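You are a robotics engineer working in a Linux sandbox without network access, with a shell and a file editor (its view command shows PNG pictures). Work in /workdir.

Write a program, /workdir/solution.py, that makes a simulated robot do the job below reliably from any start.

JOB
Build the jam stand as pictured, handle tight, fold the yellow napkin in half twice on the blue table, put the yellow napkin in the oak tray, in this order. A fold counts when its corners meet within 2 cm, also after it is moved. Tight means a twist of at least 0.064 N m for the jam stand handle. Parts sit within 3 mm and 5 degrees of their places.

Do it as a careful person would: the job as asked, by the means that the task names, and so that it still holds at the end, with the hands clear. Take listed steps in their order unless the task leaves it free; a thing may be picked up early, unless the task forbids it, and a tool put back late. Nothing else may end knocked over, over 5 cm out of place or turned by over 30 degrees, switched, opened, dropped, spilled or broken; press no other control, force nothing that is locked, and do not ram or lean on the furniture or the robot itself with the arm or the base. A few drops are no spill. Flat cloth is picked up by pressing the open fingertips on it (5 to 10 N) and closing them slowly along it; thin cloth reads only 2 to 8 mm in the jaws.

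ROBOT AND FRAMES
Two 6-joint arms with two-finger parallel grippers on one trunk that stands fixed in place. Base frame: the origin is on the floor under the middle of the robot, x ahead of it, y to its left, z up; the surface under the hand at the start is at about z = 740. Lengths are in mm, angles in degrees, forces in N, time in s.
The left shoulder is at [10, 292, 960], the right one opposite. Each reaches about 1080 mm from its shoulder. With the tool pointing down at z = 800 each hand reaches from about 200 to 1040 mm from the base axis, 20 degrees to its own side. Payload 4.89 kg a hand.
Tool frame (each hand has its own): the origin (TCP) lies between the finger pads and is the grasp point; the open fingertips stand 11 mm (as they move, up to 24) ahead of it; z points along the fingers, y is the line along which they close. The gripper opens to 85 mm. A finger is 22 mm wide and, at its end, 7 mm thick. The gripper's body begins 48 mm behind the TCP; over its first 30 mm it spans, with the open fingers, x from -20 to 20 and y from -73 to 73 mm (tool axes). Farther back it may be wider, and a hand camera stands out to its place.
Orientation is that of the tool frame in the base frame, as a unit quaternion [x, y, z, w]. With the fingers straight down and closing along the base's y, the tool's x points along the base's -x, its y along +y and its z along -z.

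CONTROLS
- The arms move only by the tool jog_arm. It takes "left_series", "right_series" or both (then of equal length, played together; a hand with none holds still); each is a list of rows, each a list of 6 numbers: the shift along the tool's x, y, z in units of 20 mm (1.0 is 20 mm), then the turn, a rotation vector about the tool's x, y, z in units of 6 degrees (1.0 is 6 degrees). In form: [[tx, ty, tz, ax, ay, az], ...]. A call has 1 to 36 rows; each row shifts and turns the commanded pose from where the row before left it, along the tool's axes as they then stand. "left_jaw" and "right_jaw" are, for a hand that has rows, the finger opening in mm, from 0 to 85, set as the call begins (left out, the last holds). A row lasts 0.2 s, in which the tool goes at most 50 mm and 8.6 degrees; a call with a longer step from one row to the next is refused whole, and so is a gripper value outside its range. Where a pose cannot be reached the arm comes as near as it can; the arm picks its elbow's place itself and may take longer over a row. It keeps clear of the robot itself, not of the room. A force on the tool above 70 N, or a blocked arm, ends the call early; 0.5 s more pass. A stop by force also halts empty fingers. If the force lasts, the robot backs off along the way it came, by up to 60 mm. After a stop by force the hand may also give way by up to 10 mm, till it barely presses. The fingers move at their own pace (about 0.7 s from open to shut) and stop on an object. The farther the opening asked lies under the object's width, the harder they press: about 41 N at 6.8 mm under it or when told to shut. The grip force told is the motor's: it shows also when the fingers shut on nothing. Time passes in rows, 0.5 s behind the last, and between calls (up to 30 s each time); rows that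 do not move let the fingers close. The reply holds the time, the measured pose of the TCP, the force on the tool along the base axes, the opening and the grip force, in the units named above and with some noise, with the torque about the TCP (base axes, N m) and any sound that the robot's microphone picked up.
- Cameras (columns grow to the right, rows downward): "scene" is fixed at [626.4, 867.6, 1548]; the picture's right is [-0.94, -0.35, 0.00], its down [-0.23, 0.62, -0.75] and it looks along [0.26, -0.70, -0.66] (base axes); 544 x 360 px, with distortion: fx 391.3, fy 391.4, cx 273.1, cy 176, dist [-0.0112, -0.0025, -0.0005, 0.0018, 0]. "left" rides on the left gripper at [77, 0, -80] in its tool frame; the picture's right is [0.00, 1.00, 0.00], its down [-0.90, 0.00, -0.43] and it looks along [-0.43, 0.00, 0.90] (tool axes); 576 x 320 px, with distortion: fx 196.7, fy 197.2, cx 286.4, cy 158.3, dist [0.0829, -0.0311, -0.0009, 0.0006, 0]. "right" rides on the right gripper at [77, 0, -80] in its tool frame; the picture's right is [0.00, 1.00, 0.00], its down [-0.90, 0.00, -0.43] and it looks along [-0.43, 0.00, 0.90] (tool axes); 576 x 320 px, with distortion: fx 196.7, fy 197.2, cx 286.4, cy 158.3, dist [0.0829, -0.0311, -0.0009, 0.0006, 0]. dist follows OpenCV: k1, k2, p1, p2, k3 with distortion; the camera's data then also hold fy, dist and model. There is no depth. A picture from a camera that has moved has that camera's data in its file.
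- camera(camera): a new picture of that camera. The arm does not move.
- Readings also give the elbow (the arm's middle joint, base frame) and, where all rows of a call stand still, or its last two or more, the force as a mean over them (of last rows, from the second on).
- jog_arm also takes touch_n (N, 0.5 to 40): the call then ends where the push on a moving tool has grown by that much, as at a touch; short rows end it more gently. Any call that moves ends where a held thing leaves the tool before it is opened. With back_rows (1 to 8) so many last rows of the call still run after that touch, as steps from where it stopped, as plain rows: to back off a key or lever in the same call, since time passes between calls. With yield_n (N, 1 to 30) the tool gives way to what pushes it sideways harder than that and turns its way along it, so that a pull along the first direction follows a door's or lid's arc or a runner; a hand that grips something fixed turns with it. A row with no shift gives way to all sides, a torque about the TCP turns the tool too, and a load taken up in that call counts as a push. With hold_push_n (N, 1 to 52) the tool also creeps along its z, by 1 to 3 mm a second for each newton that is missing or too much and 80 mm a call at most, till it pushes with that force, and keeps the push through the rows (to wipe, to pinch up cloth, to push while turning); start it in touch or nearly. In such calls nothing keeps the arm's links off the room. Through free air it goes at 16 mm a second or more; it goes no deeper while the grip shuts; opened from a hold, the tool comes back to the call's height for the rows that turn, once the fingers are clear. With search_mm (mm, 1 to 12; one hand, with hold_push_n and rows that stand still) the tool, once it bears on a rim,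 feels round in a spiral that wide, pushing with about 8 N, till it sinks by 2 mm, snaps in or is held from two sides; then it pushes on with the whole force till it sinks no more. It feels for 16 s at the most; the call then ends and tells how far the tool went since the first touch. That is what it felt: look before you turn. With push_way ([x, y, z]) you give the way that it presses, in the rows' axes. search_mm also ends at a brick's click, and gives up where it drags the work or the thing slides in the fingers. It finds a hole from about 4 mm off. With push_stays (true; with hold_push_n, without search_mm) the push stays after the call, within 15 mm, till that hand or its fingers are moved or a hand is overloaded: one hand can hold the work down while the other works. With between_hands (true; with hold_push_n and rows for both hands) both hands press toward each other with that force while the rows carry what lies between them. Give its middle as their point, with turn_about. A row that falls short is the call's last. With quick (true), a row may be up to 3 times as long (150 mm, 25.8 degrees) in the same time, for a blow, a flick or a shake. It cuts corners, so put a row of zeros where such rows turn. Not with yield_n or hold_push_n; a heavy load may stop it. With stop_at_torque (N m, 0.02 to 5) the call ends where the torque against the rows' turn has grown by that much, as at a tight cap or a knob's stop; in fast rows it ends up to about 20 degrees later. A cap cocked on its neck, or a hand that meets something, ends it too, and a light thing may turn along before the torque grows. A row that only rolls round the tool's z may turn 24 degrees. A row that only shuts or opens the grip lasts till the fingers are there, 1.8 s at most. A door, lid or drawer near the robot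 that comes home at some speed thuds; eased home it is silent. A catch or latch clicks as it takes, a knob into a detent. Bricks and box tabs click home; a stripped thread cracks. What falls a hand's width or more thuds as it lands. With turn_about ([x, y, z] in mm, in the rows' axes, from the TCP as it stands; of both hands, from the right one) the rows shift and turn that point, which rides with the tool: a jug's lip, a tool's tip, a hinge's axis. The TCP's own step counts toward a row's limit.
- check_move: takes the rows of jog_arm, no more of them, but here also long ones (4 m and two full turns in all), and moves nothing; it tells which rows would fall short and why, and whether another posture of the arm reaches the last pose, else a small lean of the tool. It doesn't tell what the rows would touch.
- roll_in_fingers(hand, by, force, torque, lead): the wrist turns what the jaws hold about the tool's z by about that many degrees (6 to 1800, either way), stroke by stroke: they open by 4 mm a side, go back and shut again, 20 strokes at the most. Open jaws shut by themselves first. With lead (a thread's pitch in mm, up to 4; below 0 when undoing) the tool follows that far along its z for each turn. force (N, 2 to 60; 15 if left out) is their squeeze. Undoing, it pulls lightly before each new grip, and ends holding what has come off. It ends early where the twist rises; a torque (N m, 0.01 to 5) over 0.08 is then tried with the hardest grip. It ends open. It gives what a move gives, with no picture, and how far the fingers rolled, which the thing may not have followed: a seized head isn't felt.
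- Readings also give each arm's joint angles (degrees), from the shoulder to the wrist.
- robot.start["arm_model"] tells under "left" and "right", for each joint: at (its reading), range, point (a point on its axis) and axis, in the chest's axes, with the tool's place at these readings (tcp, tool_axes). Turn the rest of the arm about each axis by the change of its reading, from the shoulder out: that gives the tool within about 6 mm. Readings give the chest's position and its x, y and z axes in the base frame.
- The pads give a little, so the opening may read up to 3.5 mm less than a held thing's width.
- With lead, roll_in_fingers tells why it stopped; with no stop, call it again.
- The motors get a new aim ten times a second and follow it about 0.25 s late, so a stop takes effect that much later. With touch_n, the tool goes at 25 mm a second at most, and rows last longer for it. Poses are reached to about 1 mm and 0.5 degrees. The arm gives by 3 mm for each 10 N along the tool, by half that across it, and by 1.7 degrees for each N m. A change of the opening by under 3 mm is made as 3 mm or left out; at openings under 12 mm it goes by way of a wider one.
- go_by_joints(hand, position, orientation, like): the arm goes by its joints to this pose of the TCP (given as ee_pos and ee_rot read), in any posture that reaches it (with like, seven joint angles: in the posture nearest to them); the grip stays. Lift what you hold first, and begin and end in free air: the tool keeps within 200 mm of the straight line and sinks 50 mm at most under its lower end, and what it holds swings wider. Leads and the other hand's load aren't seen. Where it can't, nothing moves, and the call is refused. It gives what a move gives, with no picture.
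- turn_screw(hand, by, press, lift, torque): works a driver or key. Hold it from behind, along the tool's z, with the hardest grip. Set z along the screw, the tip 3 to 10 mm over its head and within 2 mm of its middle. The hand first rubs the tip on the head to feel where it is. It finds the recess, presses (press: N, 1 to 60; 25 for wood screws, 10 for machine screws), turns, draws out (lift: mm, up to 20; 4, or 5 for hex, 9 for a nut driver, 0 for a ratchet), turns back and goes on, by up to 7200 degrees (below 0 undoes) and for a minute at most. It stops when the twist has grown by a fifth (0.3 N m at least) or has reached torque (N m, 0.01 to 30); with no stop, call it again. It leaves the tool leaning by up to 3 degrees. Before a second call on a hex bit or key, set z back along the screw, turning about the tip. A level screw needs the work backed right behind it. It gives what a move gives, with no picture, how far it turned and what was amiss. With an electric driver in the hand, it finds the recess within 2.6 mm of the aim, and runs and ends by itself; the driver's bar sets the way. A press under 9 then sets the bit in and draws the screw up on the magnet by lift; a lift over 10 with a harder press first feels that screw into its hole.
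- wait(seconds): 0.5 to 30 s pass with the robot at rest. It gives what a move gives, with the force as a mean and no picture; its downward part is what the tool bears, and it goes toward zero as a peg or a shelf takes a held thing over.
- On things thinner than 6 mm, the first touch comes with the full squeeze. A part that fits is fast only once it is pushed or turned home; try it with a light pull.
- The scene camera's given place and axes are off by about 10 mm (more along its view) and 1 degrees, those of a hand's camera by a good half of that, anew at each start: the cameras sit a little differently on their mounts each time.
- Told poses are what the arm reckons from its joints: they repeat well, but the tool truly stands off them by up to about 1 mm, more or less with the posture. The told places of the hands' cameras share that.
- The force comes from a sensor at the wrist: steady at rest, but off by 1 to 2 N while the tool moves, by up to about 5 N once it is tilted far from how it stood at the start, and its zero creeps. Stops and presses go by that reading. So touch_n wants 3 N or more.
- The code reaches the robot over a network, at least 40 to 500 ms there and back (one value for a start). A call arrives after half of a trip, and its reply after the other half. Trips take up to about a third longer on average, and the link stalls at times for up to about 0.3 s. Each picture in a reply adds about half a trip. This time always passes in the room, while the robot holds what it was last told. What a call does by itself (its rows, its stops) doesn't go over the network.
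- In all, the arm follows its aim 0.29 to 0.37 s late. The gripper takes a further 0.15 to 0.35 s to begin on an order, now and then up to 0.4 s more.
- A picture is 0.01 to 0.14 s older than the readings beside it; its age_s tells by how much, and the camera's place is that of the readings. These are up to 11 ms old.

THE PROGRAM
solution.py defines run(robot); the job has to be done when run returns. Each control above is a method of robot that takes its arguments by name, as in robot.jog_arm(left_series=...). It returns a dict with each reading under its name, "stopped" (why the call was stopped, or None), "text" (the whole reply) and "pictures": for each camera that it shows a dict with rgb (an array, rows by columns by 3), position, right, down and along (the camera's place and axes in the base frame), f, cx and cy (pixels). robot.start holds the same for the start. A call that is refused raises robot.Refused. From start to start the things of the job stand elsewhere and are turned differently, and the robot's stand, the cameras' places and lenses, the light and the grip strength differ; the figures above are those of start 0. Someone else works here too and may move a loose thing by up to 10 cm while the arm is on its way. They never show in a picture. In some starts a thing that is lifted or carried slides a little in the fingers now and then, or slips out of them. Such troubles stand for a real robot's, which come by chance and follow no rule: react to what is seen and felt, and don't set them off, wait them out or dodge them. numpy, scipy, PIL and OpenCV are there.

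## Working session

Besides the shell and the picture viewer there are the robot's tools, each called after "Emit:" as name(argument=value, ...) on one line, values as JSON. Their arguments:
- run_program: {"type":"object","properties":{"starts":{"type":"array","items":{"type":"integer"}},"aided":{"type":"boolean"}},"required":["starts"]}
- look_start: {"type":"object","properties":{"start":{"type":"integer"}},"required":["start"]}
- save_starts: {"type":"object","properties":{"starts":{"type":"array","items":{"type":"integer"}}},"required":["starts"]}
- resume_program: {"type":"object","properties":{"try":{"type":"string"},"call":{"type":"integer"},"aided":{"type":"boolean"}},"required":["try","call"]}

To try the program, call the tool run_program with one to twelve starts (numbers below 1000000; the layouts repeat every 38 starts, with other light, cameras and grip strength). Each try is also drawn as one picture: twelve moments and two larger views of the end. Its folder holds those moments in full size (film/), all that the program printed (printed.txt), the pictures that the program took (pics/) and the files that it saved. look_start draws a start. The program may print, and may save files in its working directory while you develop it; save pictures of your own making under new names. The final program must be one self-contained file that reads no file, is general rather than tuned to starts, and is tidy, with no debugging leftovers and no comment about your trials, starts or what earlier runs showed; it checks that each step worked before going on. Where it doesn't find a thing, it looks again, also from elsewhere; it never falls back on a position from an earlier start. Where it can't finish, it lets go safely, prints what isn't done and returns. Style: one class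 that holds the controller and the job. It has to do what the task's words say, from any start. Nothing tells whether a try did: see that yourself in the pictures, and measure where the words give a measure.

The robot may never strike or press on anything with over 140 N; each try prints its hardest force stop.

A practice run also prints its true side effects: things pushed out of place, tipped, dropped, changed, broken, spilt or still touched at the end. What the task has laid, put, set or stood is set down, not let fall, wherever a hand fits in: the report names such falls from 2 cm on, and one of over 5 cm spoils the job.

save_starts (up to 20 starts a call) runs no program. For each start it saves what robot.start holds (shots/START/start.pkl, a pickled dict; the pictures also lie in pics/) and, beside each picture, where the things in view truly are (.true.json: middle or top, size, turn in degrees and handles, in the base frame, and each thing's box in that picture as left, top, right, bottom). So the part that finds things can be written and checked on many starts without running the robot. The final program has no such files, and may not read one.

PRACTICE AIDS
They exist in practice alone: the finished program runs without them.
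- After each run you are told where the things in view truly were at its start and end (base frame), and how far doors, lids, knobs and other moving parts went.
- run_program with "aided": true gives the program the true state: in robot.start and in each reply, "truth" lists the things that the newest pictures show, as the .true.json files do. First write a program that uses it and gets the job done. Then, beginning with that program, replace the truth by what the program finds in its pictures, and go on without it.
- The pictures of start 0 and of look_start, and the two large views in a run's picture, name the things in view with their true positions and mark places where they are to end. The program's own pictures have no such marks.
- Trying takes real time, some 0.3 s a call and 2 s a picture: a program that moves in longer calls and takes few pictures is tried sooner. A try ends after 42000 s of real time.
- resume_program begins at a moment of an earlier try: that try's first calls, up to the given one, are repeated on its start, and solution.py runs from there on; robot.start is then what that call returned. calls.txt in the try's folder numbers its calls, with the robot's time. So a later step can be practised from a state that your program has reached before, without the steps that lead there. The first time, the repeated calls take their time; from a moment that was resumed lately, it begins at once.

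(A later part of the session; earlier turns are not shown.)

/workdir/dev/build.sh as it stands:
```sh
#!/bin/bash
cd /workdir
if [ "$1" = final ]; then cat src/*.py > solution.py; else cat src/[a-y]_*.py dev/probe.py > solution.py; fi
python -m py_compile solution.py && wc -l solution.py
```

Emit:
run_program(starts=[2004,2012,2013,2014,2015,2016], aided=true)

```text
start 2004: the program ran to its end; ended at 442 s after 153 calls; force stops 0; side effects: none; picture: runs/050_start2004/film.png
truly, at the start (base frame, mm): jam stand base middle [675.0, -317.0, 755.0], turned -93.0 degrees; marmalade pot middle [851.0, -198.0, 770.0], turned -97.0 degrees; jam pot lid middle [870.0, -289.0, 754.0], turned -89.0 degrees; raspberry jam pot middle [773.0, -346.0, 770.0], turned -88.0 degrees; jam pot lid middle [949.0, -334.0, 754.0], turned -87.0 degrees; jam spoon middle [810.0, -446.0, 804.0], turned -108.0 degrees; jam spoon middle [860.0, -462.0, 804.0], turned -108.0 degrees; jam stand handle middle [1017.0, -272.0, 751.0], turned -171.0 degrees; yellow napkin middle [835.0, 25.0, 741.0], its own corners [[637.0, 177.0, 741.0], [679.0, -172.0, 741.0], [1034.0, -129.0, 741.0], [991.0, 221.0, 741.0]], 99% lying open; blue table top [960.0, 20.0, 740.0], turned -90.0 degrees; napkin tray top [904.0, 393.0, 745.0], turned -100.0 degrees; spoon block middle [835.0, -454.0, 751.0], turned -108.0 degrees; oak tray middle [904.0, 393.0, 757.0], turned -100.0 degrees
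truly, at the end (base frame, mm): jam stand base middle [675.0, -318.0, 755.0], turned -92.0 degrees; marmalade pot middle [677.0, -265.0, 783.0], turned -145.0 degrees; jam pot lid middle [677.0, -265.0, 821.0], turned -137.0 degrees; raspberry jam pot middle [672.0, -371.0, 783.0], turned -13.0 degrees; jam pot lid middle [672.0, -371.0, 821.0], turned -7.0 degrees; jam spoon middle [810.0, -446.0, 804.0], turned -108.0 degrees; jam spoon middle [860.0, -462.0, 804.0], turned -108.0 degrees; jam stand handle middle [675.0, -318.0, 820.0], turned -32.0 degrees; yellow napkin middle [835.0, 25.0, 741.0], its own corners [[637.0, 177.0, 741.0], [679.0, -172.0, 741.0], [1034.0, -129.0, 741.0], [991.0, 221.0, 741.0]], 99% lying open; blue table top [960.0, 20.0, 740.0], turned -90.0 degrees; napkin tray top [904.0, 393.0, 745.0], turned -100.0 degrees; spoon block middle [835.0, -454.0, 751.0], turned -108.0 degrees; oak tray middle [904.0, 393.0, 757.0], turned -100.0 degrees
lids done

start 2012: the program ran to its end; ended at 448 s after 159 calls; force stops 0; side effects: none; picture: runs/050_start2012/film.png
truly, at the start (base frame, mm): jam stand base middle [684.0, -318.0, 755.0], turned -97.0 degrees; marmalade pot middle [845.0, -193.0, 770.0], turned -108.0 degrees; jam pot lid middle [897.0, -279.0, 754.0], turned -101.0 degrees; raspberry jam pot middle [798.0, -321.0, 770.0], turned -93.0 degrees; jam pot lid middle [949.0, -380.0, 754.0], turned -113.0 degrees; jam spoon middle [794.0, -466.0, 804.0], turned -76.0 degrees; jam spoon middle [844.0, -453.0, 804.0], turned -76.0 degrees; jam stand handle middle [1023.0, -217.0, 751.0], turned -159.0 degrees; yellow napkin middle [835.0, 25.0, 741.0], its own corners [[637.0, 177.0, 741.0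], [679.0, -172.0, 741.0], [1034.0, -129.0, 741.0], [991.0, 221.0, 741.0]], 99% lying open; blue table top [960.0, 20.0, 740.0], turned -90.0 degrees; napkin tray top [809.0, 433.0, 745.0], turned -75.0 degrees; spoon block middle [819.0, -460.0, 751.0], turned -76.0 degrees; oak tray middle [809.0, 433.0, 757.0], turned -75.0 degrees
truly, at the end (base frame, mm): jam stand base middle [684.0, -318.0, 755.0], turned -97.0 degrees; marmalade pot middle [691.0, -264.0, 783.0], turned -160.0 degrees; jam pot lid middle [691.0, -265.0, 821.0], turned -152.0 degrees; raspberry jam pot middle [677.0, -371.0, 783.0], turned -17.0 degrees; jam pot lid middle [678.0, -371.0, 821.0], turned -40.0 degrees; jam spoon middle [794.0, -466.0, 804.0], turned -76.0 degrees; jam spoon middle [844.0, -453.0, 804.0], turned -76.0 degrees; jam stand handle middle [684.0, -318.0, 820.0], turned -44.0 degrees; yellow napkin middle [835.0, 25.0, 741.0], its own corners [[637.0, 177.0, 741.0], [679.0, -172.0, 741.0], [1034.0, -129.0, 741.0], [991.0, 221.0, 741.0]], 99% lying open; blue table top [960.0, 20.0, 740.0], turned -90.0 degrees; napkin tray top [809.0, 433.0, 745.0], turned -75.0 degrees; spoon block middle [819.0, -460.0, 751.0], turned -76.0 degrees; oak tray middle [809.0, 433.0, 757.0], turned -75.0 degrees
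lids done

start 2013: the program ran to its end; ended at 442 s after 158 calls; force stops 0; side effects: none; picture: runs/050_start2013/film.png
truly, at the start (base frame, mm): jam stand base middle [703.0, -277.0, 755.0], turned -94.0 degrees; marmalade pot middle [821.0, -201.0, 770.0], turned -101.0 degrees; jam pot lid middle [880.0, -280.0, 754.0], turned -90.0 degrees; raspberry jam pot middle [806.0, -314.0, 770.0], turned -84.0 degrees; jam pot lid middle [897.0, -394.0, 754.0], turned -96.0 degrees; jam spoon middle [745.0, -425.0, 804.0], turned -93.0 degrees; jam spoon middle [797.0, -428.0, 804.0], turned -93.0 degrees; jam stand handle middle [989.0, -311.0, 751.0], turned 168.0 degrees; yellow napkin middle [835.0, 25.0, 741.0], its own corners [[637.0, 177.0, 741.0], [679.0, -172.0, 741.0], [1034.0, -129.0, 741.0], [991.0, 221.0, 741.0]], 99% lying open; blue table top [960.0, 20.0, 740.0], turned -90.0 degrees; napkin tray top [825.0, 438.0, 745.0], turned -109.0 degrees; spoon block middle [771.0, -426.0, 751.0], turned -93.0 degrees
truly, at the end (base frame, mm): jam stand base middle [703.0, -277.0, 755.0], turned -94.0 degrees; marmalade pot middle [707.0, -223.0, 783.0], turned 161.0 degrees; jam pot lid middle [707.0, -224.0, 821.0], turned 174.0 degrees; raspberry jam pot middle [700.0, -330.0, 783.0], turned -59.0 degrees; jam pot lid middle [700.0, -329.0, 821.0], turned -54.0 degrees; jam spoon middle [745.0, -425.0, 804.0], turned -93.0 degrees; jam spoon middle [797.0, -428.0, 804.0], turned -93.0 degrees; jam stand handle middle [703.0, -277.0, 820.0], turned -26.0 degrees; yellow napkin middle [835.0, 25.0, 741.0], its own corners [[637.0, 177.0, 741.0], [679.0, -172.0, 741.0], [1034.0, -129.0, 741.0], [991.0, 221.0, 741.0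]], 99% lying open; blue table top [960.0, 20.0, 740.0], turned -90.0 degrees; napkin tray top [825.0, 438.0, 745.0], turned -109.0 degrees; spoon block middle [771.0, -426.0, 751.0], turned -93.0 degrees; oak tray middle [825.0, 438.0, 757.0], turned -109.0 degrees
lids done

start 2014: the program ran to its end; ended at 425 s after 159 calls; force stops 0; side effects: none; picture: runs/050_start2014/film.png
truly, at the start (base frame, mm): jam stand base middle [686.0, -294.0, 755.0], turned -94.0 degrees; marmalade pot middle [827.0, -198.0, 770.0], turned -97.0 degrees; jam pot lid middle [920.0, -272.0, 754.0], turned -82.0 degrees; raspberry jam pot middle [796.0, -308.0, 770.0], turned -99.0 degrees; jam pot lid middle [918.0, -349.0, 754.0], turned -91.0 degrees; jam spoon middle [822.0, -463.0, 804.0], turned -94.0 degrees; jam spoon middle [874.0, -467.0, 804.0], turned -94.0 degrees; jam stand handle middle [1033.0, -222.0, 751.0], turned -166.0 degrees; yellow napkin middle [835.0, 25.0, 741.0], its own corners [[637.0, 177.0, 741.0], [679.0, -172.0, 741.0], [1034.0, -129.0, 741.0], [991.0, 221.0, 741.0]], 99% lying open; blue table top [960.0, 20.0, 740.0], turned -90.0 degrees; napkin tray top [903.0, 428.0, 745.0], turned -87.0 degrees; spoon block middle [848.0, -465.0, 751.0], turned -94.0 degrees
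truly, at the end (base frame, mm): jam stand base middle [685.0, -293.0, 755.0], turned -95.0 degrees; marmalade pot middle [690.0, -239.0, 783.0], turned 165.0 degrees; jam pot lid middle [682.0, -346.0, 821.0], turned -3.0 degrees; raspberry jam pot middle [681.0, -346.0, 783.0], turned -58.0 degrees; jam pot lid middle [691.0, -239.0, 821.0], turned -141.0 degrees; jam spoon middle [822.0, -463.0, 804.0], turned -94.0 degrees; jam spoon middle [874.0, -467.0, 804.0], turned -94.0 degrees; jam stand handle middle [685.0, -293.0, 820.0], turned -45.0 degrees; yellow napkin middle [835.0, 25.0, 741.0], its own corners [[637.0, 177.0, 741.0], [679.0, -172.0, 741.0], [1034.0, -129.0, 741.0], [991.0, 221.0, 741.0]], 99% lying open; blue table top [960.0, 20.0, 740.0], turned -90.0 degrees; napkin tray top [903.0, 428.0, 745.0], turned -87.0 degrees; spoon block middle [848.0, -465.0, 751.0], turned -94.0 degrees; oak tray middle [903.0, 428.0, 757.0], turned -87.0 degrees
lids done

start 2015: the program ran to its end; ended at 464 s after 168 calls; force stops 0; side effects: none; picture: runs/050_start2015/film.png
truly, at the start (base frame, mm): jam stand base middle [704.0, -285.0, 755.0], turned -93.0 degrees; marmalade pot middle [822.0, -205.0, 770.0], turned -96.0 degrees; jam pot lid middle [928.0, -221.0, 754.0], turned -99.0 degrees; raspberry jam pot middle [800.0, -281.0, 770.0], turned -88.0 degrees; jam pot lid middle [888.0, -361.0, 754.0], turned -81.0 degrees; jam spoon middle [851.0, -464.0, 804.0], turned -98.0 degrees; jam spoon middle [903.0, -471.0, 804.0], turned -98.0 degrees; jam stand handle middle [1040.0, -272.0, 751.0], turned -144.0 degrees; yellow napkin middle [835.0, 25.0, 741.0], its own corners [[637.0, 177.0, 741.0], [679.0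, -172.0, 741.0], [1034.0, -129.0, 741.0], [991.0, 221.0, 741.0]], 99% lying open; blue table top [960.0, 20.0, 740.0], turned -90.0 degrees; napkin tray top [812.0, 425.0, 745.0], turned -91.0 degrees; spoon block middle [877.0, -468.0, 751.0], turned -98.0 degrees
truly, at the end (base frame, mm): jam stand base middle [705.0, -287.0, 755.0], turned -93.0 degrees; marmalade pot middle [708.0, -233.0, 783.0], turned -130.0 degrees; jam pot lid middle [703.0, -340.0, 821.0], turned -55.0 degrees; raspberry jam pot middle [703.0, -340.0, 783.0], turned -2.0 degrees; jam pot lid middle [708.0, -234.0, 821.0], turned 175.0 degrees; jam spoon middle [851.0, -464.0, 804.0], turned -98.0 degrees; jam spoon middle [903.0, -471.0, 804.0], turned -98.0 degrees; jam stand handle middle [705.0, -287.0, 820.0], turned -35.0 degrees; yellow napkin middle [835.0, 25.0, 741.0], its own corners [[637.0, 177.0, 741.0], [679.0, -172.0, 741.0], [1034.0, -129.0, 741.0], [991.0, 221.0, 741.0]], 99% lying open; blue table top [960.0, 20.0, 740.0], turned -90.0 degrees; napkin tray top [812.0, 425.0, 745.0], turned -91.0 degrees; spoon block middle [877.0, -468.0, 751.0], turned -98.0 degrees; oak tray middle [812.0, 425.0, 757.0], turned -91.0 degrees
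lids done

start 2016: the program ran to its end; ended at 509 s after 174 calls; force stops 0; side effects: none; picture: runs/050_start2016/film.png
truly, at the start (base frame, mm): jam stand base middle [679.0, -274.0, 755.0], turned -85.0 degrees; marmalade pot middle [789.0, -224.0, 770.0], turned -117.0 degrees; jam pot lid middle [887.0, -236.0, 754.0], turned -77.0 degrees; raspberry jam pot middle [793.0, -317.0, 770.0], turned -100.0 degrees; jam pot lid middle [891.0, -385.0, 754.0], turned -96.0 degrees; jam spoon middle [757.0, -424.0, 804.0], turned -90.0 degrees; jam spoon middle [809.0, -424.0, 804.0], turned -90.0 degrees; jam stand handle middle [1080.0, -227.0, 751.0], turned -142.0 degrees; yellow napkin middle [835.0, 25.0, 741.0], its own corners [[637.0, 177.0, 741.0], [679.0, -172.0, 741.0], [1034.0, -129.0, 741.0], [991.0, 221.0, 741.0]], 99% lying open; blue table top [960.0, 20.0, 740.0], turned -90.0 degrees; napkin tray top [921.0, 396.0, 745.0], turned -102.0 degrees; spoon block middle [783.0, -424.0, 751.0], turned -90.0 degrees
truly, at the end (base frame, mm): jam stand base middle [679.0, -275.0, 755.0], turned -85.0 degrees; marmalade pot middle [674.0, -222.0, 783.0], turned -157.0 degrees; jam pot lid middle [674.0, -222.0, 821.0], turned -152.0 degrees; raspberry jam pot middle [683.0, -328.0, 783.0], turned 6.0 degrees; jam pot lid middle [683.0, -328.0, 821.0], turned -61.0 degrees; jam spoon middle [757.0, -424.0, 804.0], turned -90.0 degrees; jam spoon middle [809.0, -424.0, 804.0], turned -90.0 degrees; jam stand handle middle [679.0, -275.0, 820.0], turned -151.0 degrees; yellow napkin middle [835.0, 25.0, 741.0], its own corners [[637.0, 177.0, 741.0], [679.0, -172.0, 741.0], [1034.0, -129.0, 741.0], [991.0, 221.0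, 741.0]], 99% lying open; blue table top [960.0, 20.0, 740.0], turned -90.0 degrees; napkin tray top [921.0, 396.0, 745.0], turned -102.0 degrees; spoon block middle [783.0, -424.0, 751.0], turned -90.0 degrees; oak tray middle [921.0, 396.0, 757.0], turned -102.0 degrees
lids done
```

```bash
cd /workdir && dev/build.sh final && cp solution.py /tmp/solution_051.py && cp -r src /tmp/src_051 && python -m pyflakes solution.py 2>&1 | head
```

```text
1376 solution.py
python3.13: No module named pyflakes
```

Emit:
run_program(starts=[3036,3037,3038,3039,3040,3041,3042,3043,3044,3045,3046,3047])

```text
start 3036: the program ran to its end; ended at 543 s after 206 calls; force stops 0; side effects: none; picture: runs/051_start3036/film.png
truly, at the start (base frame, mm): jam stand base middle [699.0, -288.0, 755.0], turned -89.0 degrees; marmalade pot middle [800.0, -220.0, 770.0], turned -82.0 degrees; jam pot lid middle [887.0, -229.0, 754.0], turned -107.0 degrees; raspberry jam pot middle [806.0, -306.0, 770.0], turned -84.0 degrees; jam pot lid middle [927.0, -354.0, 754.0], turned -76.0 degrees; jam spoon middle [877.0, -440.0, 804.0], turned -113.0 degrees; jam spoon middle [925.0, -461.0, 804.0], turned -113.0 degrees; jam stand handle middle [1027.0, -271.0, 751.0], turned -166.0 degrees; yellow napkin middle [835.0, 25.0, 741.0], its own corners [[637.0, 177.0, 741.0], [679.0, -172.0, 741.0], [1034.0, -129.0, 741.0], [991.0, 221.0, 741.0]], 99% lying open; blue table top [960.0, 20.0, 740.0], turned -90.0 degrees; napkin tray top [925.0, 399.0, 745.0], turned -110.0 degrees
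truly, at the end (base frame, mm): jam stand base middle [699.0, -287.0, 755.0], turned -89.0 degrees; marmalade pot middle [697.0, -233.0, 783.0], turned -125.0 degrees; jam pot lid middle [698.0, -233.0, 821.0], turned -150.0 degrees; raspberry jam pot middle [700.0, -340.0, 783.0], turned -38.0 degrees; jam pot lid middle [701.0, -340.0, 821.0], turned 1.0 degrees; jam spoon middle [731.0, -286.0, 804.0], turned -89.0 degrees; jam spoon middle [667.0, -288.0, 804.0], turned -89.0 degrees; jam stand handle middle [699.0, -287.0, 820.0], turned -40.0 degrees; yellow napkin middle [929.0, 397.0, 747.0], its own corners [[1037.0, 450.0, 747.0], [1033.0, 452.0, 748.0], [1033.0, 451.0, 749.0], [1038.0, 451.0, 746.0]], 26% lying open; blue table top [960.0, 20.0, 740.0], turned -90.0 degrees; napkin tray top [925.0, 399.0, 745.0], turned -110.0 degrees; spoon block middle [901.0, -450.0, 751.0], turned -113.0 degrees
The jam stand is built, and the napkin lies folded in the tray.

start 3037: the program ran to its end; ended at 483 s after 198 calls; force stops 0; side effects: none; picture: runs/051_start3037/film.png
truly, at the start (base frame, mm): jam stand base middle [688.0, -279.0, 755.0], turned -98.0 degrees; marmalade pot middle [835.0, -202.0, 770.0], turned -91.0 degrees; jam pot lid middle [878.0, -296.0, 754.0], turned -91.0 degrees; raspberry jam pot middle [796.0, -336.0, 770.0], turned -104.0 degrees; jam pot lid middle [947.0, -411.0, 754.0], turned -97.0 degrees; jam spoon middle [823.0, -434.0, 804.0], turned -93.0 degrees; jam spoon middle [875.0, -436.0, 804.0], turned -93.0 degrees; jam stand handle middle [963.0, -286.0, 751.0], turned -157.0 degrees; yellow napkin middle [835.0, 25.0, 741.0], its own corners [[637.0, 177.0, 741.0], [679.0, -172.0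, 741.0], [1034.0, -129.0, 741.0], [991.0, 221.0, 741.0]], 99% lying open; blue table top [960.0, 20.0, 740.0], turned -90.0 degrees; napkin tray top [784.0, 410.0, 745.0], turned -97.0 degrees; oak tray middle [784.0, 410.0, 757.0], turned -97.0 degrees; spoon block middle [849.0, -435.0, 751.0], turned -93.0 degrees
truly, at the end (base frame, mm): jam stand base middle [687.0, -279.0, 755.0], turned -98.0 degrees; marmalade pot middle [694.0, -226.0, 783.0], turned -144.0 degrees; jam pot lid middle [694.0, -225.0, 821.0], turned -143.0 degrees; raspberry jam pot middle [680.0, -332.0, 783.0], turned -67.0 degrees; jam pot lid middle [680.0, -331.0, 821.0], turned -74.0 degrees; jam spoon middle [718.0, -283.0, 804.0], turned -97.0 degrees; jam spoon middle [655.0, -275.0, 804.0], turned -98.0 degrees; jam stand handle middle [687.0, -279.0, 820.0], turned -41.0 degrees; yellow napkin middle [782.0, 414.0, 747.0], its own corners [[884.0, 485.0, 746.0], [875.0, 486.0, 747.0], [876.0, 486.0, 748.0], [883.0, 486.0, 746.0]], 26% lying open; blue table top [960.0, 20.0, 740.0], turned -90.0 degrees; napkin tray top [784.0, 410.0, 745.0], turned -97.0 degrees; oak tray middle [784.0, 410.0, 757.0], turned -97.0 degrees; spoon block middle [849.0, -435.0, 751.0], turned -93.0 degrees
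The jam stand is built, and the napkin lies folded in the tray.

start 3038: the program ran to its end; ended at 484 s after 202 calls; force stops 0; side effects: none; picture: runs/051_start3038/film.png
truly, at the start (base frame, mm): jam stand base middle [684.0, -318.0, 755.0], turned -97.0 degrees; marmalade pot middle [845.0, -193.0, 770.0], turned -108.0 degrees; jam pot lid middle [897.0, -279.0, 754.0], turned -101.0 degrees; raspberry jam pot middle [798.0, -321.0, 770.0], turned -93.0 degrees; jam pot lid middle [949.0, -380.0, 754.0], turned -113.0 degrees; jam spoon middle [794.0, -466.0, 804.0], turned -76.0 degrees; jam spoon middle [844.0, -453.0, 804.0], turned -76.0 degrees; jam stand handle middle [1023.0, -217.0, 751.0], turned -159.0 degrees; yellow napkin middle [835.0, 25.0, 741.0], its own corners [[637.0, 177.0, 741.0], [679.0, -172.0, 741.0], [1034.0, -129.0, 741.0], [991.0, 221.0, 741.0]], 99% lying open; blue table top [960.0, 20.0, 740.0], turned -90.0 degrees; napkin tray top [809.0, 433.0, 745.0], turned -75.0 degrees; spoon block middle [819.0, -460.0, 751.0], turned -76.0 degrees
truly, at the end (base frame, mm): jam stand base middle [684.0, -318.0, 755.0], turned -97.0 degrees; marmalade pot middle [691.0, -265.0, 783.0], turned -160.0 degrees; jam pot lid middle [691.0, -265.0, 821.0], turned -150.0 degrees; raspberry jam pot middle [679.0, -372.0, 783.0], turned -54.0 degrees; jam pot lid middle [678.0, -371.0, 821.0], turned -75.0 degrees; jam spoon middle [716.0, -322.0, 804.0], turned -97.0 degrees; jam spoon middle [653.0, -314.0, 804.0], turned -97.0 degrees; jam stand handle middle [684.0, -318.0, 820.0], turned -43.0 degrees; yellow napkin middle [806.0, 433.0, 747.0], its own corners [[874.0, 535.0, 746.0], [869.0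, 533.0, 747.0], [869.0, 533.0, 748.0], [873.0, 536.0, 746.0]], 26% lying open; blue table top [960.0, 20.0, 740.0], turned -90.0 degrees; napkin tray top [809.0, 433.0, 745.0], turned -75.0 degrees; oak tray middle [809.0, 433.0, 757.0], turned -75.0 degrees; spoon block middle [819.0, -460.0, 751.0], turned -76.0 degrees
The jam stand is built, and the napkin lies folded in the tray.

start 3039: the program ran to its end; ended at 537 s after 228 calls; force stops 0; side effects: none; picture: runs/051_start3039/film.png
truly, at the start (base frame, mm): jam stand base middle [703.0, -277.0, 755.0], turned -94.0 degrees; marmalade pot middle [821.0, -201.0, 770.0], turned -101.0 degrees; jam pot lid middle [880.0, -280.0, 754.0], turned -90.0 degrees; raspberry jam pot middle [806.0, -314.0, 770.0], turned -84.0 degrees; jam pot lid middle [897.0, -394.0, 754.0], turned -96.0 degrees; jam spoon middle [745.0, -425.0, 804.0], turned -93.0 degrees; jam spoon middle [797.0, -428.0, 804.0], turned -93.0 degrees; jam stand handle middle [989.0, -311.0, 751.0], turned 168.0 degrees; yellow napkin middle [835.0, 25.0, 741.0], its own corners [[637.0, 177.0, 741.0], [679.0, -172.0, 741.0], [1034.0, -129.0, 741.0], [991.0, 221.0, 741.0]], 99% lying open; blue table top [960.0, 20.0, 740.0], turned -90.0 degrees; napkin tray top [825.0, 438.0, 745.0], turned -109.0 degrees; spoon block middle [771.0, -426.0, 751.0], turned -93.0 degrees; oak tray middle [825.0, 438.0, 757.0], turned -109.0 degrees
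truly, at the end (base frame, mm): jam stand base middle [703.0, -276.0, 755.0], turned -94.0 degrees; marmalade pot middle [706.0, -223.0, 783.0], turned -149.0 degrees; jam pot lid middle [706.0, -223.0, 821.0], turned -138.0 degrees; raspberry jam pot middle [700.0, -329.0, 783.0], turned -44.0 degrees; jam pot lid middle [700.0, -328.0, 821.0], turned -53.0 degrees; jam spoon middle [735.0, -278.0, 804.0], turned -93.0 degrees; jam spoon middle [671.0, -275.0, 804.0], turned -94.0 degrees; jam stand handle middle [703.0, -276.0, 820.0], turned -32.0 degrees; yellow napkin middle [822.0, 444.0, 748.0], its own corners [[931.0, 495.0, 747.0], [931.0, 492.0, 747.0], [932.0, 493.0, 748.0], [931.0, 496.0, 746.0]], 26% lying open; blue table top [960.0, 20.0, 740.0], turned -90.0 degrees; napkin tray top [825.0, 438.0, 745.0], turned -109.0 degrees; spoon block middle [771.0, -426.0, 751.0], turned -93.0 degrees; oak tray middle [825.0, 438.0, 757.0], turned -109.0 degrees
The jam stand is built, and the napkin lies folded in the tray.

start 3040: the program ran to its end; ended at 527 s after 202 calls; force stops 0; side effects: none; picture: runs/051_start3040/film.png
truly, at the start (base frame, mm): jam stand base middle [686.0, -294.0, 755.0], turned -94.0 degrees; marmalade pot middle [827.0, -198.0, 770.0], turned -97.0 degrees; jam pot lid middle [920.0, -272.0, 754.0], turned -82.0 degrees; raspberry jam pot middle [796.0, -308.0, 770.0], turned -99.0 degrees; jam pot lid middle [918.0, -349.0, 754.0], turned -91.0 degrees; jam spoon middle [822.0, -463.0, 804.0], turned -94.0 degrees; jam spoon middle [874.0, -467.0, 804.0], turned -94.0 degrees; jam stand handle middle [1033.0, -222.0, 751.0], turned -166.0 degrees; yellow napkin middle [835.0, 25.0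, 741.0], its own corners [[637.0, 177.0, 741.0], [679.0, -172.0, 741.0], [1034.0, -129.0, 741.0], [991.0, 221.0, 741.0]], 99% lying open; blue table top [960.0, 20.0, 740.0], turned -90.0 degrees; napkin tray top [903.0, 428.0, 745.0], turned -87.0 degrees
truly, at the end (base frame, mm): jam stand base middle [686.0, -294.0, 755.0], turned -94.0 degrees; marmalade pot middle [689.0, -240.0, 783.0], turned -146.0 degrees; jam pot lid middle [683.0, -347.0, 821.0], turned -41.0 degrees; raspberry jam pot middle [682.0, -347.0, 783.0], turned -58.0 degrees; jam pot lid middle [690.0, -240.0, 821.0], turned -140.0 degrees; jam spoon middle [717.0, -296.0, 804.0], turned -94.0 degrees; jam spoon middle [655.0, -292.0, 804.0], turned -94.0 degrees; jam stand handle middle [686.0, -294.0, 820.0], turned -41.0 degrees; yellow napkin middle [906.0, 426.0, 747.0], its own corners [[989.0, 516.0, 746.0], [980.0, 518.0, 748.0], [980.0, 518.0, 749.0], [988.0, 517.0, 746.0]], 26% lying open; blue table top [960.0, 20.0, 740.0], turned -90.0 degrees; napkin tray top [903.0, 428.0, 745.0], turned -87.0 degrees; spoon block middle [848.0, -465.0, 751.0], turned -94.0 degrees; oak tray middle [903.0, 428.0, 757.0], turned -87.0 degrees
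The jam stand is built, and the napkin lies folded in the tray.

start 3041: the program ran to its end; ended at 582 s after 229 calls; force stops 0; side effects: none; picture: runs/051_start3041/film.png
truly, at the start (base frame, mm): jam stand base middle [704.0, -285.0, 755.0], turned -93.0 degrees; marmalade pot middle [822.0, -205.0, 770.0], turned -96.0 degrees; jam pot lid middle [928.0, -221.0, 754.0], turned -99.0 degrees; raspberry jam pot middle [800.0, -281.0, 770.0], turned -88.0 degrees; jam pot lid middle [888.0, -361.0, 754.0], turned -81.0 degrees; jam spoon middle [851.0, -464.0, 804.0], turned -98.0 degrees; jam spoon middle [903.0, -471.0, 804.0], turned -98.0 degrees; jam stand handle middle [1040.0, -272.0, 751.0], turned -144.0 degrees; yellow napkin middle [835.0, 25.0, 741.0], its own corners [[637.0, 177.0, 741.0], [679.0, -172.0, 741.0], [1034.0, -129.0, 741.0], [991.0, 221.0, 741.0]], 99% lying open; blue table top [960.0, 20.0, 740.0], turned -90.0 degrees; napkin tray top [812.0, 425.0, 745.0], turned -91.0 degrees; spoon block middle [877.0, -468.0, 751.0], turned -98.0 degrees
truly, at the end (base frame, mm): jam stand base middle [704.0, -285.0, 755.0], turned -93.0 degrees; marmalade pot middle [708.0, -231.0, 783.0], turned -129.0 degrees; jam pot lid middle [702.0, -338.0, 821.0], turned -57.0 degrees; raspberry jam pot middle [702.0, -338.0, 783.0], turned -46.0 degrees; jam pot lid middle [708.0, -232.0, 821.0], turned -130.0 degrees; jam spoon middle [736.0, -287.0, 804.0], turned -93.0 degrees; jam spoon middle [672.0, -284.0, 804.0], turned -93.0 degrees; jam stand handle middle [704.0, -285.0, 820.0], turned -36.0 degrees; yellow napkin middle [813.0, 426.0, 748.0], its own corners [[901.0, 509.0, 746.0], [900.0, 508.0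, 747.0], [901.0, 508.0, 748.0], [900.0, 509.0, 746.0]], 26% lying open; blue table top [960.0, 20.0, 740.0], turned -90.0 degrees; napkin tray top [812.0, 425.0, 745.0], turned -91.0 degrees; oak tray middle [812.0, 425.0, 757.0], turned -91.0 degrees; spoon block middle [877.0, -468.0, 751.0], turned -98.0 degrees
The jam stand is built, and the napkin lies folded in the tray.

start 3042: the program ran to its end; ended at 594 s after 235 calls; force stops 0; side effects: none; picture: runs/051_start3042/film.png
truly, at the start (base frame, mm): jam stand base middle [679.0, -274.0, 755.0], turned -85.0 degrees; marmalade pot middle [789.0, -224.0, 770.0], turned -117.0 degrees; jam pot lid middle [887.0, -236.0, 754.0], turned -77.0 degrees; raspberry jam pot middle [793.0, -317.0, 770.0], turned -100.0 degrees; jam pot lid middle [891.0, -385.0, 754.0], turned -96.0 degrees; jam spoon middle [757.0, -424.0, 804.0], turned -90.0 degrees; jam spoon middle [809.0, -424.0, 804.0], turned -90.0 degrees; jam stand handle middle [1080.0, -227.0, 751.0], turned -142.0 degrees; yellow napkin middle [835.0, 25.0, 741.0], its own corners [[637.0, 177.0, 741.0], [679.0, -172.0, 741.0], [1034.0, -129.0, 741.0], [991.0, 221.0, 741.0]], 99% lying open; blue table top [960.0, 20.0, 740.0], turned -90.0 degrees; napkin tray top [921.0, 396.0, 745.0], turned -102.0 degrees; spoon block middle [783.0, -424.0, 751.0], turned -90.0 degrees
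truly, at the end (base frame, mm): jam stand base middle [680.0, -274.0, 755.0], turned -84.0 degrees; marmalade pot middle [675.0, -221.0, 783.0], turned -156.0 degrees; jam pot lid middle [675.0, -221.0, 821.0], turned -129.0 degrees; raspberry jam pot middle [685.0, -327.0, 783.0], turned -50.0 degrees; jam pot lid middle [685.0, -326.0, 821.0], turned -62.0 degrees; jam spoon middle [711.0, -271.0, 804.0], turned -84.0 degrees; jam spoon middle [648.0, -277.0, 804.0], turned -84.0 degrees; jam stand handle middle [680.0, -274.0, 820.0], turned -122.0 degrees; yellow napkin middle [923.0, 394.0, 748.0], its own corners [[1021.0, 459.0, 747.0], [1021.0, 457.0, 747.0], [1023.0, 458.0, 748.0], [1023.0, 459.0, 746.0]], 26% lying open; blue table top [960.0, 20.0, 740.0], turned -90.0 degrees; napkin tray top [921.0, 396.0, 745.0], turned -102.0 degrees; spoon block middle [783.0, -424.0, 751.0], turned -90.0 degrees
The jam stand is built, and the napkin lies folded in the tray.

start 3043: the program ran to its end; ended at 533 s after 212 calls; force stops 0; side effects: none; picture: runs/051_start3043/film.png
truly, at the start (base frame, mm): jam stand base middle [684.0, -273.0, 755.0], turned -89.0 degrees; marmalade pot middle [793.0, -251.0, 770.0], turned -86.0 degrees; jam pot lid middle [913.0, -189.0, 754.0], turned -73.0 degrees; raspberry jam pot middle [804.0, -328.0, 770.0], turned -84.0 degrees; jam pot lid middle [835.0, -411.0, 754.0], turned -102.0 degrees; jam spoon middle [703.0, -433.0, 804.0], turned -91.0 degrees; jam spoon middle [755.0, -433.0, 804.0], turned -91.0 degrees; jam stand handle middle [1019.0, -276.0, 751.0], turned 164.0 degrees; yellow napkin middle [835.0, 25.0, 741.0], its own corners [[637.0, 177.0, 741.0], [679.0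, -172.0, 741.0], [1034.0, -129.0, 741.0], [991.0, 221.0, 741.0]], 99% lying open; blue table top [960.0, 20.0, 740.0], turned -90.0 degrees; napkin tray top [939.0, 374.0, 745.0], turned -91.0 degrees; spoon block middle [729.0, -433.0, 751.0], turned -91.0 degrees
truly, at the end (base frame, mm): jam stand base middle [683.0, -275.0, 755.0], turned -90.0 degrees; marmalade pot middle [682.0, -222.0, 783.0], turned -132.0 degrees; jam pot lid middle [682.0, -328.0, 821.0], turned -28.0 degrees; raspberry jam pot middle [682.0, -328.0, 783.0], turned -38.0 degrees; jam pot lid middle [682.0, -222.0, 821.0], turned -147.0 degrees; jam spoon middle [714.0, -275.0, 804.0], turned -90.0 degrees; jam spoon middle [651.0, -275.0, 804.0], turned -90.0 degrees; jam stand handle middle [683.0, -275.0, 820.0], turned -27.0 degrees; yellow napkin middle [939.0, 376.0, 748.0], its own corners [[1027.0, 458.0, 747.0], [1019.0, 460.0, 747.0], [1020.0, 460.0, 749.0], [1027.0, 459.0, 746.0]], 26% lying open; blue table top [960.0, 20.0, 740.0], turned -90.0 degrees; napkin tray top [939.0, 374.0, 745.0], turned -91.0 degrees; spoon block middle [729.0, -433.0, 751.0], turned -91.0 degrees
The jam stand is built, and the napkin lies folded in the tray.

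start 3044: the program ran to its end; ended at 609 s after 239 calls; force stops 0; side effects: none; picture: runs/051_start3044/film.png
truly, at the start (base frame, mm): jam stand base middle [682.0, -297.0, 755.0], turned -92.0 degrees; marmalade pot middle [806.0, -239.0, 770.0], turned -96.0 degrees; jam pot lid middle [882.0, -289.0, 754.0], turned -87.0 degrees; raspberry jam pot middle [808.0, -329.0, 770.0], turned -89.0 degrees; jam pot lid middle [963.0, -352.0, 754.0], turned -106.0 degrees; jam spoon middle [852.0, -455.0, 804.0], turned -90.0 degrees; jam spoon middle [904.0, -455.0, 804.0], turned -90.0 degrees; jam stand handle middle [955.0, -234.0, 751.0], turned -169.0 degrees; yellow napkin middle [835.0, 25.0, 741.0], its own corners [[637.0, 177.0, 741.0], [679.0, -172.0, 741.0], [1034.0, -129.0, 741.0], [991.0, 221.0, 741.0]], 99% lying open; blue table top [960.0, 20.0, 740.0], turned -90.0 degrees; napkin tray top [763.0, 411.0, 745.0], turned -86.0 degrees; oak tray middle [763.0, 411.0, 757.0], turned -86.0 degrees; spoon block middle [878.0, -455.0, 751.0], turned -90.0 degrees
truly, at the end (base frame, mm): jam stand base middle [683.0, -298.0, 755.0], turned -93.0 degrees; marmalade pot middle [686.0, -245.0, 783.0], turned -143.0 degrees; jam pot lid middle [687.0, -245.0, 821.0], turned -135.0 degrees; raspberry jam pot middle [680.0, -353.0, 783.0], turned -46.0 degrees; jam pot lid middle [681.0, -353.0, 821.0], turned -48.0 degrees; jam spoon middle [715.0, -299.0, 804.0], turned -93.0 degrees; jam spoon middle [651.0, -296.0, 804.0], turned -93.0 degrees; jam stand handle middle [683.0, -298.0, 820.0], turned -31.0 degrees; yellow napkin middle [764.0, 409.0, 748.0], its own corners [[841.0, 501.0, 746.0], [843.0, 500.0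, 747.0], [844.0, 500.0, 748.0], [840.0, 502.0, 746.0]], 25% lying open; blue table top [960.0, 20.0, 740.0], turned -90.0 degrees; napkin tray top [763.0, 411.0, 745.0], turned -86.0 degrees; oak tray middle [763.0, 411.0, 757.0], turned -86.0 degrees; spoon block middle [878.0, -455.0, 751.0], turned -90.0 degrees
The jam stand is built, and the napkin lies folded in the tray.

start 3045: the program ran to its end; ended at 497 s after 210 calls; force stops 0; side effects: none; picture: runs/051_start3045/film.png
truly, at the start (base frame, mm): jam stand base middle [687.0, -299.0, 755.0], turned -86.0 degrees; marmalade pot middle [802.0, -210.0, 770.0], turned -85.0 degrees; jam pot lid middle [884.0, -252.0, 754.0], turned -100.0 degrees; raspberry jam pot middle [806.0, -311.0, 770.0], turned -87.0 degrees; jam pot lid middle [926.0, -402.0, 754.0], turned -114.0 degrees; jam spoon middle [739.0, -436.0, 804.0], turned -93.0 degrees; jam spoon middle [790.0, -438.0, 804.0], turned -93.0 degrees; jam stand handle middle [1002.0, -214.0, 751.0], turned -139.0 degrees; yellow napkin middle [835.0, 25.0, 741.0], its own corners [[637.0, 177.0, 741.0], [679.0, -172.0, 741.0], [1034.0, -129.0, 741.0], [991.0, 221.0, 741.0]], 99% lying open; blue table top [960.0, 20.0, 740.0], turned -90.0 degrees; napkin tray top [890.0, 406.0, 745.0], turned -66.0 degrees; spoon block middle [765.0, -437.0, 751.0], turned -93.0 degrees; oak tray middle [890.0, 406.0, 757.0], turned -66.0 degrees
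truly, at the end (base frame, mm): jam stand base middle [686.0, -300.0, 755.0], turned -86.0 degrees; marmalade pot middle [683.0, -247.0, 783.0], turned -127.0 degrees; jam pot lid middle [683.0, -247.0, 821.0], turned -141.0 degrees; raspberry jam pot middle [690.0, -353.0, 783.0], turned -39.0 degrees; jam pot lid middle [690.0, -353.0, 821.0], turned -67.0 degrees; jam spoon middle [718.0, -298.0, 804.0], turned -86.0 degrees; jam spoon middle [655.0, -302.0, 804.0], turned -87.0 degrees; jam stand handle middle [686.0, -300.0, 820.0], turned -52.0 degrees; yellow napkin middle [883.0, 410.0, 747.0], its own corners [[939.0, 519.0, 746.0], [932.0, 519.0, 747.0], [931.0, 519.0, 748.0], [936.0, 520.0, 746.0]], 26% lying open; blue table top [960.0, 20.0, 740.0], turned -90.0 degrees; napkin tray top [890.0, 406.0, 745.0], turned -66.0 degrees; spoon block middle [765.0, -437.0, 751.0], turned -93.0 degrees; oak tray middle [890.0, 406.0, 757.0], turned -66.0 degrees
The jam stand is built, and the napkin lies folded in the tray.

start 3046: the program ran to its end; ended at 530 s after 206 calls; force stops 0; side effects: none; picture: runs/051_start3046/film.png
truly, at the start (base frame, mm): jam stand base middle [672.0, -300.0, 755.0], turned -87.0 degrees; marmalade pot middle [865.0, -198.0, 770.0], turned -96.0 degrees; jam pot lid middle [889.0, -283.0, 754.0], turned -86.0 degrees; raspberry jam pot middle [804.0, -333.0, 770.0], turned -88.0 degrees; jam pot lid middle [920.0, -392.0, 754.0], turned -95.0 degrees; jam spoon middle [791.0, -435.0, 804.0], turned -95.0 degrees; jam spoon middle [843.0, -440.0, 804.0], turned -95.0 degrees; jam stand handle middle [978.0, -275.0, 751.0], turned -163.0 degrees; yellow napkin middle [835.0, 25.0, 741.0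], its own corners [[637.0, 177.0, 741.0], [679.0, -172.0, 741.0], [1034.0, -129.0, 741.0], [991.0, 221.0, 741.0]], 99% lying open; blue table top [960.0, 20.0, 740.0], turned -90.0 degrees; napkin tray top [904.0, 417.0, 745.0], turned -74.0 degrees; spoon block middle [817.0, -438.0, 751.0], turned -95.0 degrees
truly, at the end (base frame, mm): jam stand base middle [671.0, -299.0, 755.0], turned -87.0 degrees; marmalade pot middle [668.0, -246.0, 783.0], turned -138.0 degrees; jam pot lid middle [669.0, -246.0, 821.0], turned -129.0 degrees; raspberry jam pot middle [674.0, -352.0, 783.0], turned -40.0 degrees; jam pot lid middle [674.0, -351.0, 821.0], turned -77.0 degrees; jam spoon middle [703.0, -297.0, 804.0], turned -87.0 degrees; jam spoon middle [639.0, -301.0, 804.0], turned -87.0 degrees; jam stand handle middle [671.0, -299.0, 820.0], turned -35.0 degrees; yellow napkin middle [899.0, 421.0, 748.0], its own corners [[960.0, 524.0, 747.0], [959.0, 524.0, 748.0], [960.0, 524.0, 749.0], [961.0, 525.0, 746.0]], 26% lying open; blue table top [960.0, 20.0, 740.0], turned -90.0 degrees; napkin tray top [904.0, 417.0, 745.0], turned -74.0 degrees; spoon block middle [817.0, -438.0, 751.0], turned -95.0 degrees; oak tray middle [904.0, 417.0, 757.0], turned -74.0 degrees
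The jam stand is built, and the napkin lies folded in the tray.

start 3047: the program ran to its end; ended at 751 s after 281 calls; force stops 0; side effects: none; picture: runs/051_start3047/film.png
truly, at the start (base frame, mm): jam stand base middle [695.0, -276.0, 755.0], turned -92.0 degrees; marmalade pot middle [866.0, -183.0, 770.0], turned -91.0 degrees; jam pot lid middle [887.0, -259.0, 754.0], turned -92.0 degrees; raspberry jam pot middle [802.0, -283.0, 770.0], turned -86.0 degrees; jam pot lid middle [903.0, -359.0, 754.0], turned -64.0 degrees; jam spoon middle [720.0, -414.0, 804.0], turned -99.0 degrees; jam spoon middle [771.0, -422.0, 804.0], turned -99.0 degrees; jam stand handle middle [1006.0, -234.0, 751.0], turned 177.0 degrees; yellow napkin middle [835.0, 25.0, 741.0], its own corners [[637.0, 177.0, 741.0], [679.0, -172.0, 741.0], [1034.0, -129.0, 741.0], [991.0, 221.0, 741.0]], 99% lying open; blue table top [960.0, 20.0, 740.0], turned -90.0 degrees; napkin tray top [881.0, 395.0, 745.0], turned -89.0 degrees; spoon block middle [745.0, -418.0, 751.0], turned -99.0 degrees; oak tray middle [881.0, 395.0, 757.0], turned -89.0 degrees
truly, at the end (base frame, mm): jam stand base middle [694.0, -276.0, 755.0], turned -93.0 degrees; marmalade pot middle [698.0, -222.0, 783.0], turned -140.0 degrees; jam pot lid middle [697.0, -222.0, 821.0], turned -141.0 degrees; raspberry jam pot middle [691.0, -329.0, 783.0], turned -45.0 degrees; jam pot lid middle [691.0, -329.0, 821.0], turned -22.0 degrees; jam spoon middle [725.0, -278.0, 804.0], turned -94.0 degrees; jam spoon middle [661.0, -274.0, 804.0], turned -93.0 degrees; jam stand handle middle [694.0, -276.0, 820.0], turned -37.0 degrees; yellow napkin middle [879.0, 394.0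, 748.0], its own corners [[966.0, 479.0, 746.0], [964.0, 478.0, 748.0], [964.0, 477.0, 749.0], [966.0, 480.0, 746.0]], 25% lying open; blue table top [960.0, 20.0, 740.0], turned -90.0 degrees; napkin tray top [881.0, 395.0, 745.0], turned -89.0 degrees; spoon block middle [745.0, -418.0, 751.0], turned -99.0 degrees; oak tray middle [881.0, 395.0, 757.0], turned -89.0 degrees
The jam stand is built, and the napkin lies folded in the tray.
```

```bash
cd /workdir; for d in runs/051_*; do echo "$d recoveries at calls: $(grep go_by_joints $d/calls.txt | cut -d' ' -f1 | tr '\n' ' ') rolls: $(grep -c roll_in $d/calls.txt)"; done; cat runs/051_start3047/printed.txt; ls runs/051_start3047; cat dev/v46.py; cat dev/v47.py
```

```text
runs/051_start3036 recoveries at calls:  rolls: 1
runs/051_start3037 recoveries at calls:  rolls: 1
runs/051_start3038 recoveries at calls:  rolls: 1
runs/051_start3039 recoveries at calls:  rolls: 1
runs/051_start3040 recoveries at calls:  rolls: 1
runs/051_start3041 recoveries at calls:  rolls: 1
runs/051_start3042 recoveries at calls:  rolls: 1
runs/051_start3043 recoveries at calls:  rolls: 1
runs/051_start3044 recoveries at calls: 128  rolls: 1
runs/051_start3045 recoveries at calls:  rolls: 1
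runs/051_start3046 recoveries at calls:  rolls: 1
runs/051_start3047 recoveries at calls: 136 160 188  rolls: 1
The jam stand is built, and the napkin lies folded in the tray.
calls.txt
film
film.png
pics
printed.txt
solution.py
import sys,glob,numpy as np
from PIL import Image, ImageDraw
rows=[]
for d in sorted(glob.glob('/workdir/runs/%s_*'%sys.argv[1])):
    calls=[l.split() for l in open(d+'/calls.txt')]
    cams=[int(c[0]) for c in calls if c[3]=='camera']
    pics=[f for f in sorted(glob.glob(d+'/pics/*.png')) if '/000_' not in f]
    assert len(pics)==len(cams),(len(pics),len(cams))
    for c in calls:
        if c[3]=='go_by_joints':
            k=int(np.searchsorted(cams,int(c[0]))); row=[]
            for i in (k-2,k-1,k,k+1):
                im=Image.open(pics[max(i,0)]).convert('RGB').resize((480,267)); ImageDraw.Draw(im).text((3,255),'%s call %d (recovery at %s)'%(d[-4:],cams[max(i,0)],c[0]),fill=(255,255,0)); row.append(np.array(im))
            rows.append(np.hstack(row))
for n in range(0,len(rows),4): Image.fromarray(np.vstack(rows[n:n+4])).save('/tmp/r%d.png'%(n//4))
print(len(rows))
import sys,glob,numpy as np
from PIL import Image, ImageDraw
d=glob.glob('/workdir/runs/'+sys.argv[1])[0]
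calls=[l.split() for l in open(d+'/calls.txt')]
cams=[int(c[0]) for c in calls if c[3]=='camera']
pics=[f for f in sorted(glob.glob(d+'/pics/*.png')) if '/000_' not in f]
lo,hi=int(sys.argv[2]),int(sys.argv[3]); ims=[]
for c,f in zip(cams,pics):
    if lo<=c<=hi:
        im=Image.open(f).convert('RGB'); ImageDraw.Draw(im).text((3,305),'call %d %s'%(c,f[-13:]),fill=(255,255,0)); ims.append(np.array(im))
n=int(sys.argv[5]) if len(sys.argv)>5 else 3
while len(ims)%n: ims.append(ims[0]*0)
Image.fromarray(np.vstack([np.hstack(ims[i:i+n]) for i in range(0,len(ims),n)])).save(sys.argv[4]); print(len(ims))
```

View /workdir/runs/051_start3047/film.png

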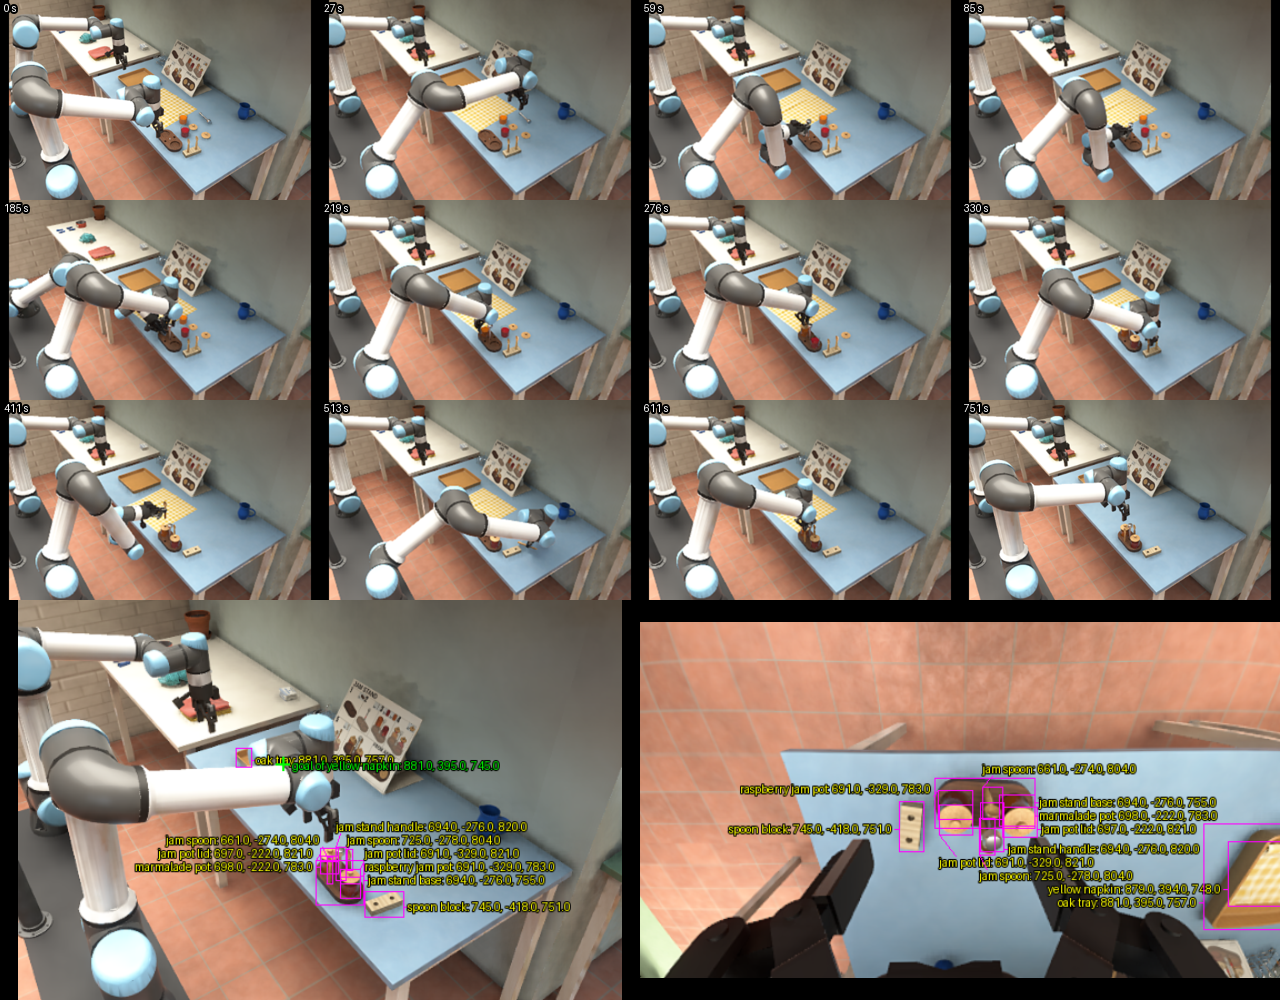

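```bash
cd /workdir; python dev/v46.py 051; sed -n '122,128p' runs/051_start3044/calls.txt | tr '\n' ';'; echo; sed -n '128,136p;150,160p;178,188p' runs/051_start3047/calls.txt | tr '\n' ';'
```

```text
4
122 342.2 s jog_arm;123 343.9 s jog_arm;124 345.5 s jog_arm;125 349.5 s jog_arm;126 351.0 s jog_arm;127 352.5 s jog_arm;128 354.6 s go_by_joints;
128 358.1 s jog_arm;129 358.3 s camera;130 362.1 s jog_arm;131 364.1 s jog_arm;132 365.7 s jog_arm;133 369.6 s jog_arm;134 371.5 s jog_arm;135 373.1 s jog_arm;136 374.8 s go_by_joints;150 423.2 s jog_arm;151 423.4 s camera;152 425.4 s jog_arm;153 430.2 s jog_arm;154 430.4 s camera;155 434.7 s jog_arm;156 434.9 s camera;157 439.6 s jog_arm;158 441.5 s jog_arm;159 444.3 s jog_arm;160 446.6 s go_by_joints;178 502.6 s jog_arm;179 507.5 s jog_arm;180 507.7 s camera;181 513.0 s jog_arm;182 514.4 s jog_arm;183 517.9 s jog_arm;184 519.7 s jog_arm;185 521.5 s jog_arm;186 523.4 s jog_arm;187 526.0 s jog_arm;188 528.2 s go_by_joints;
```

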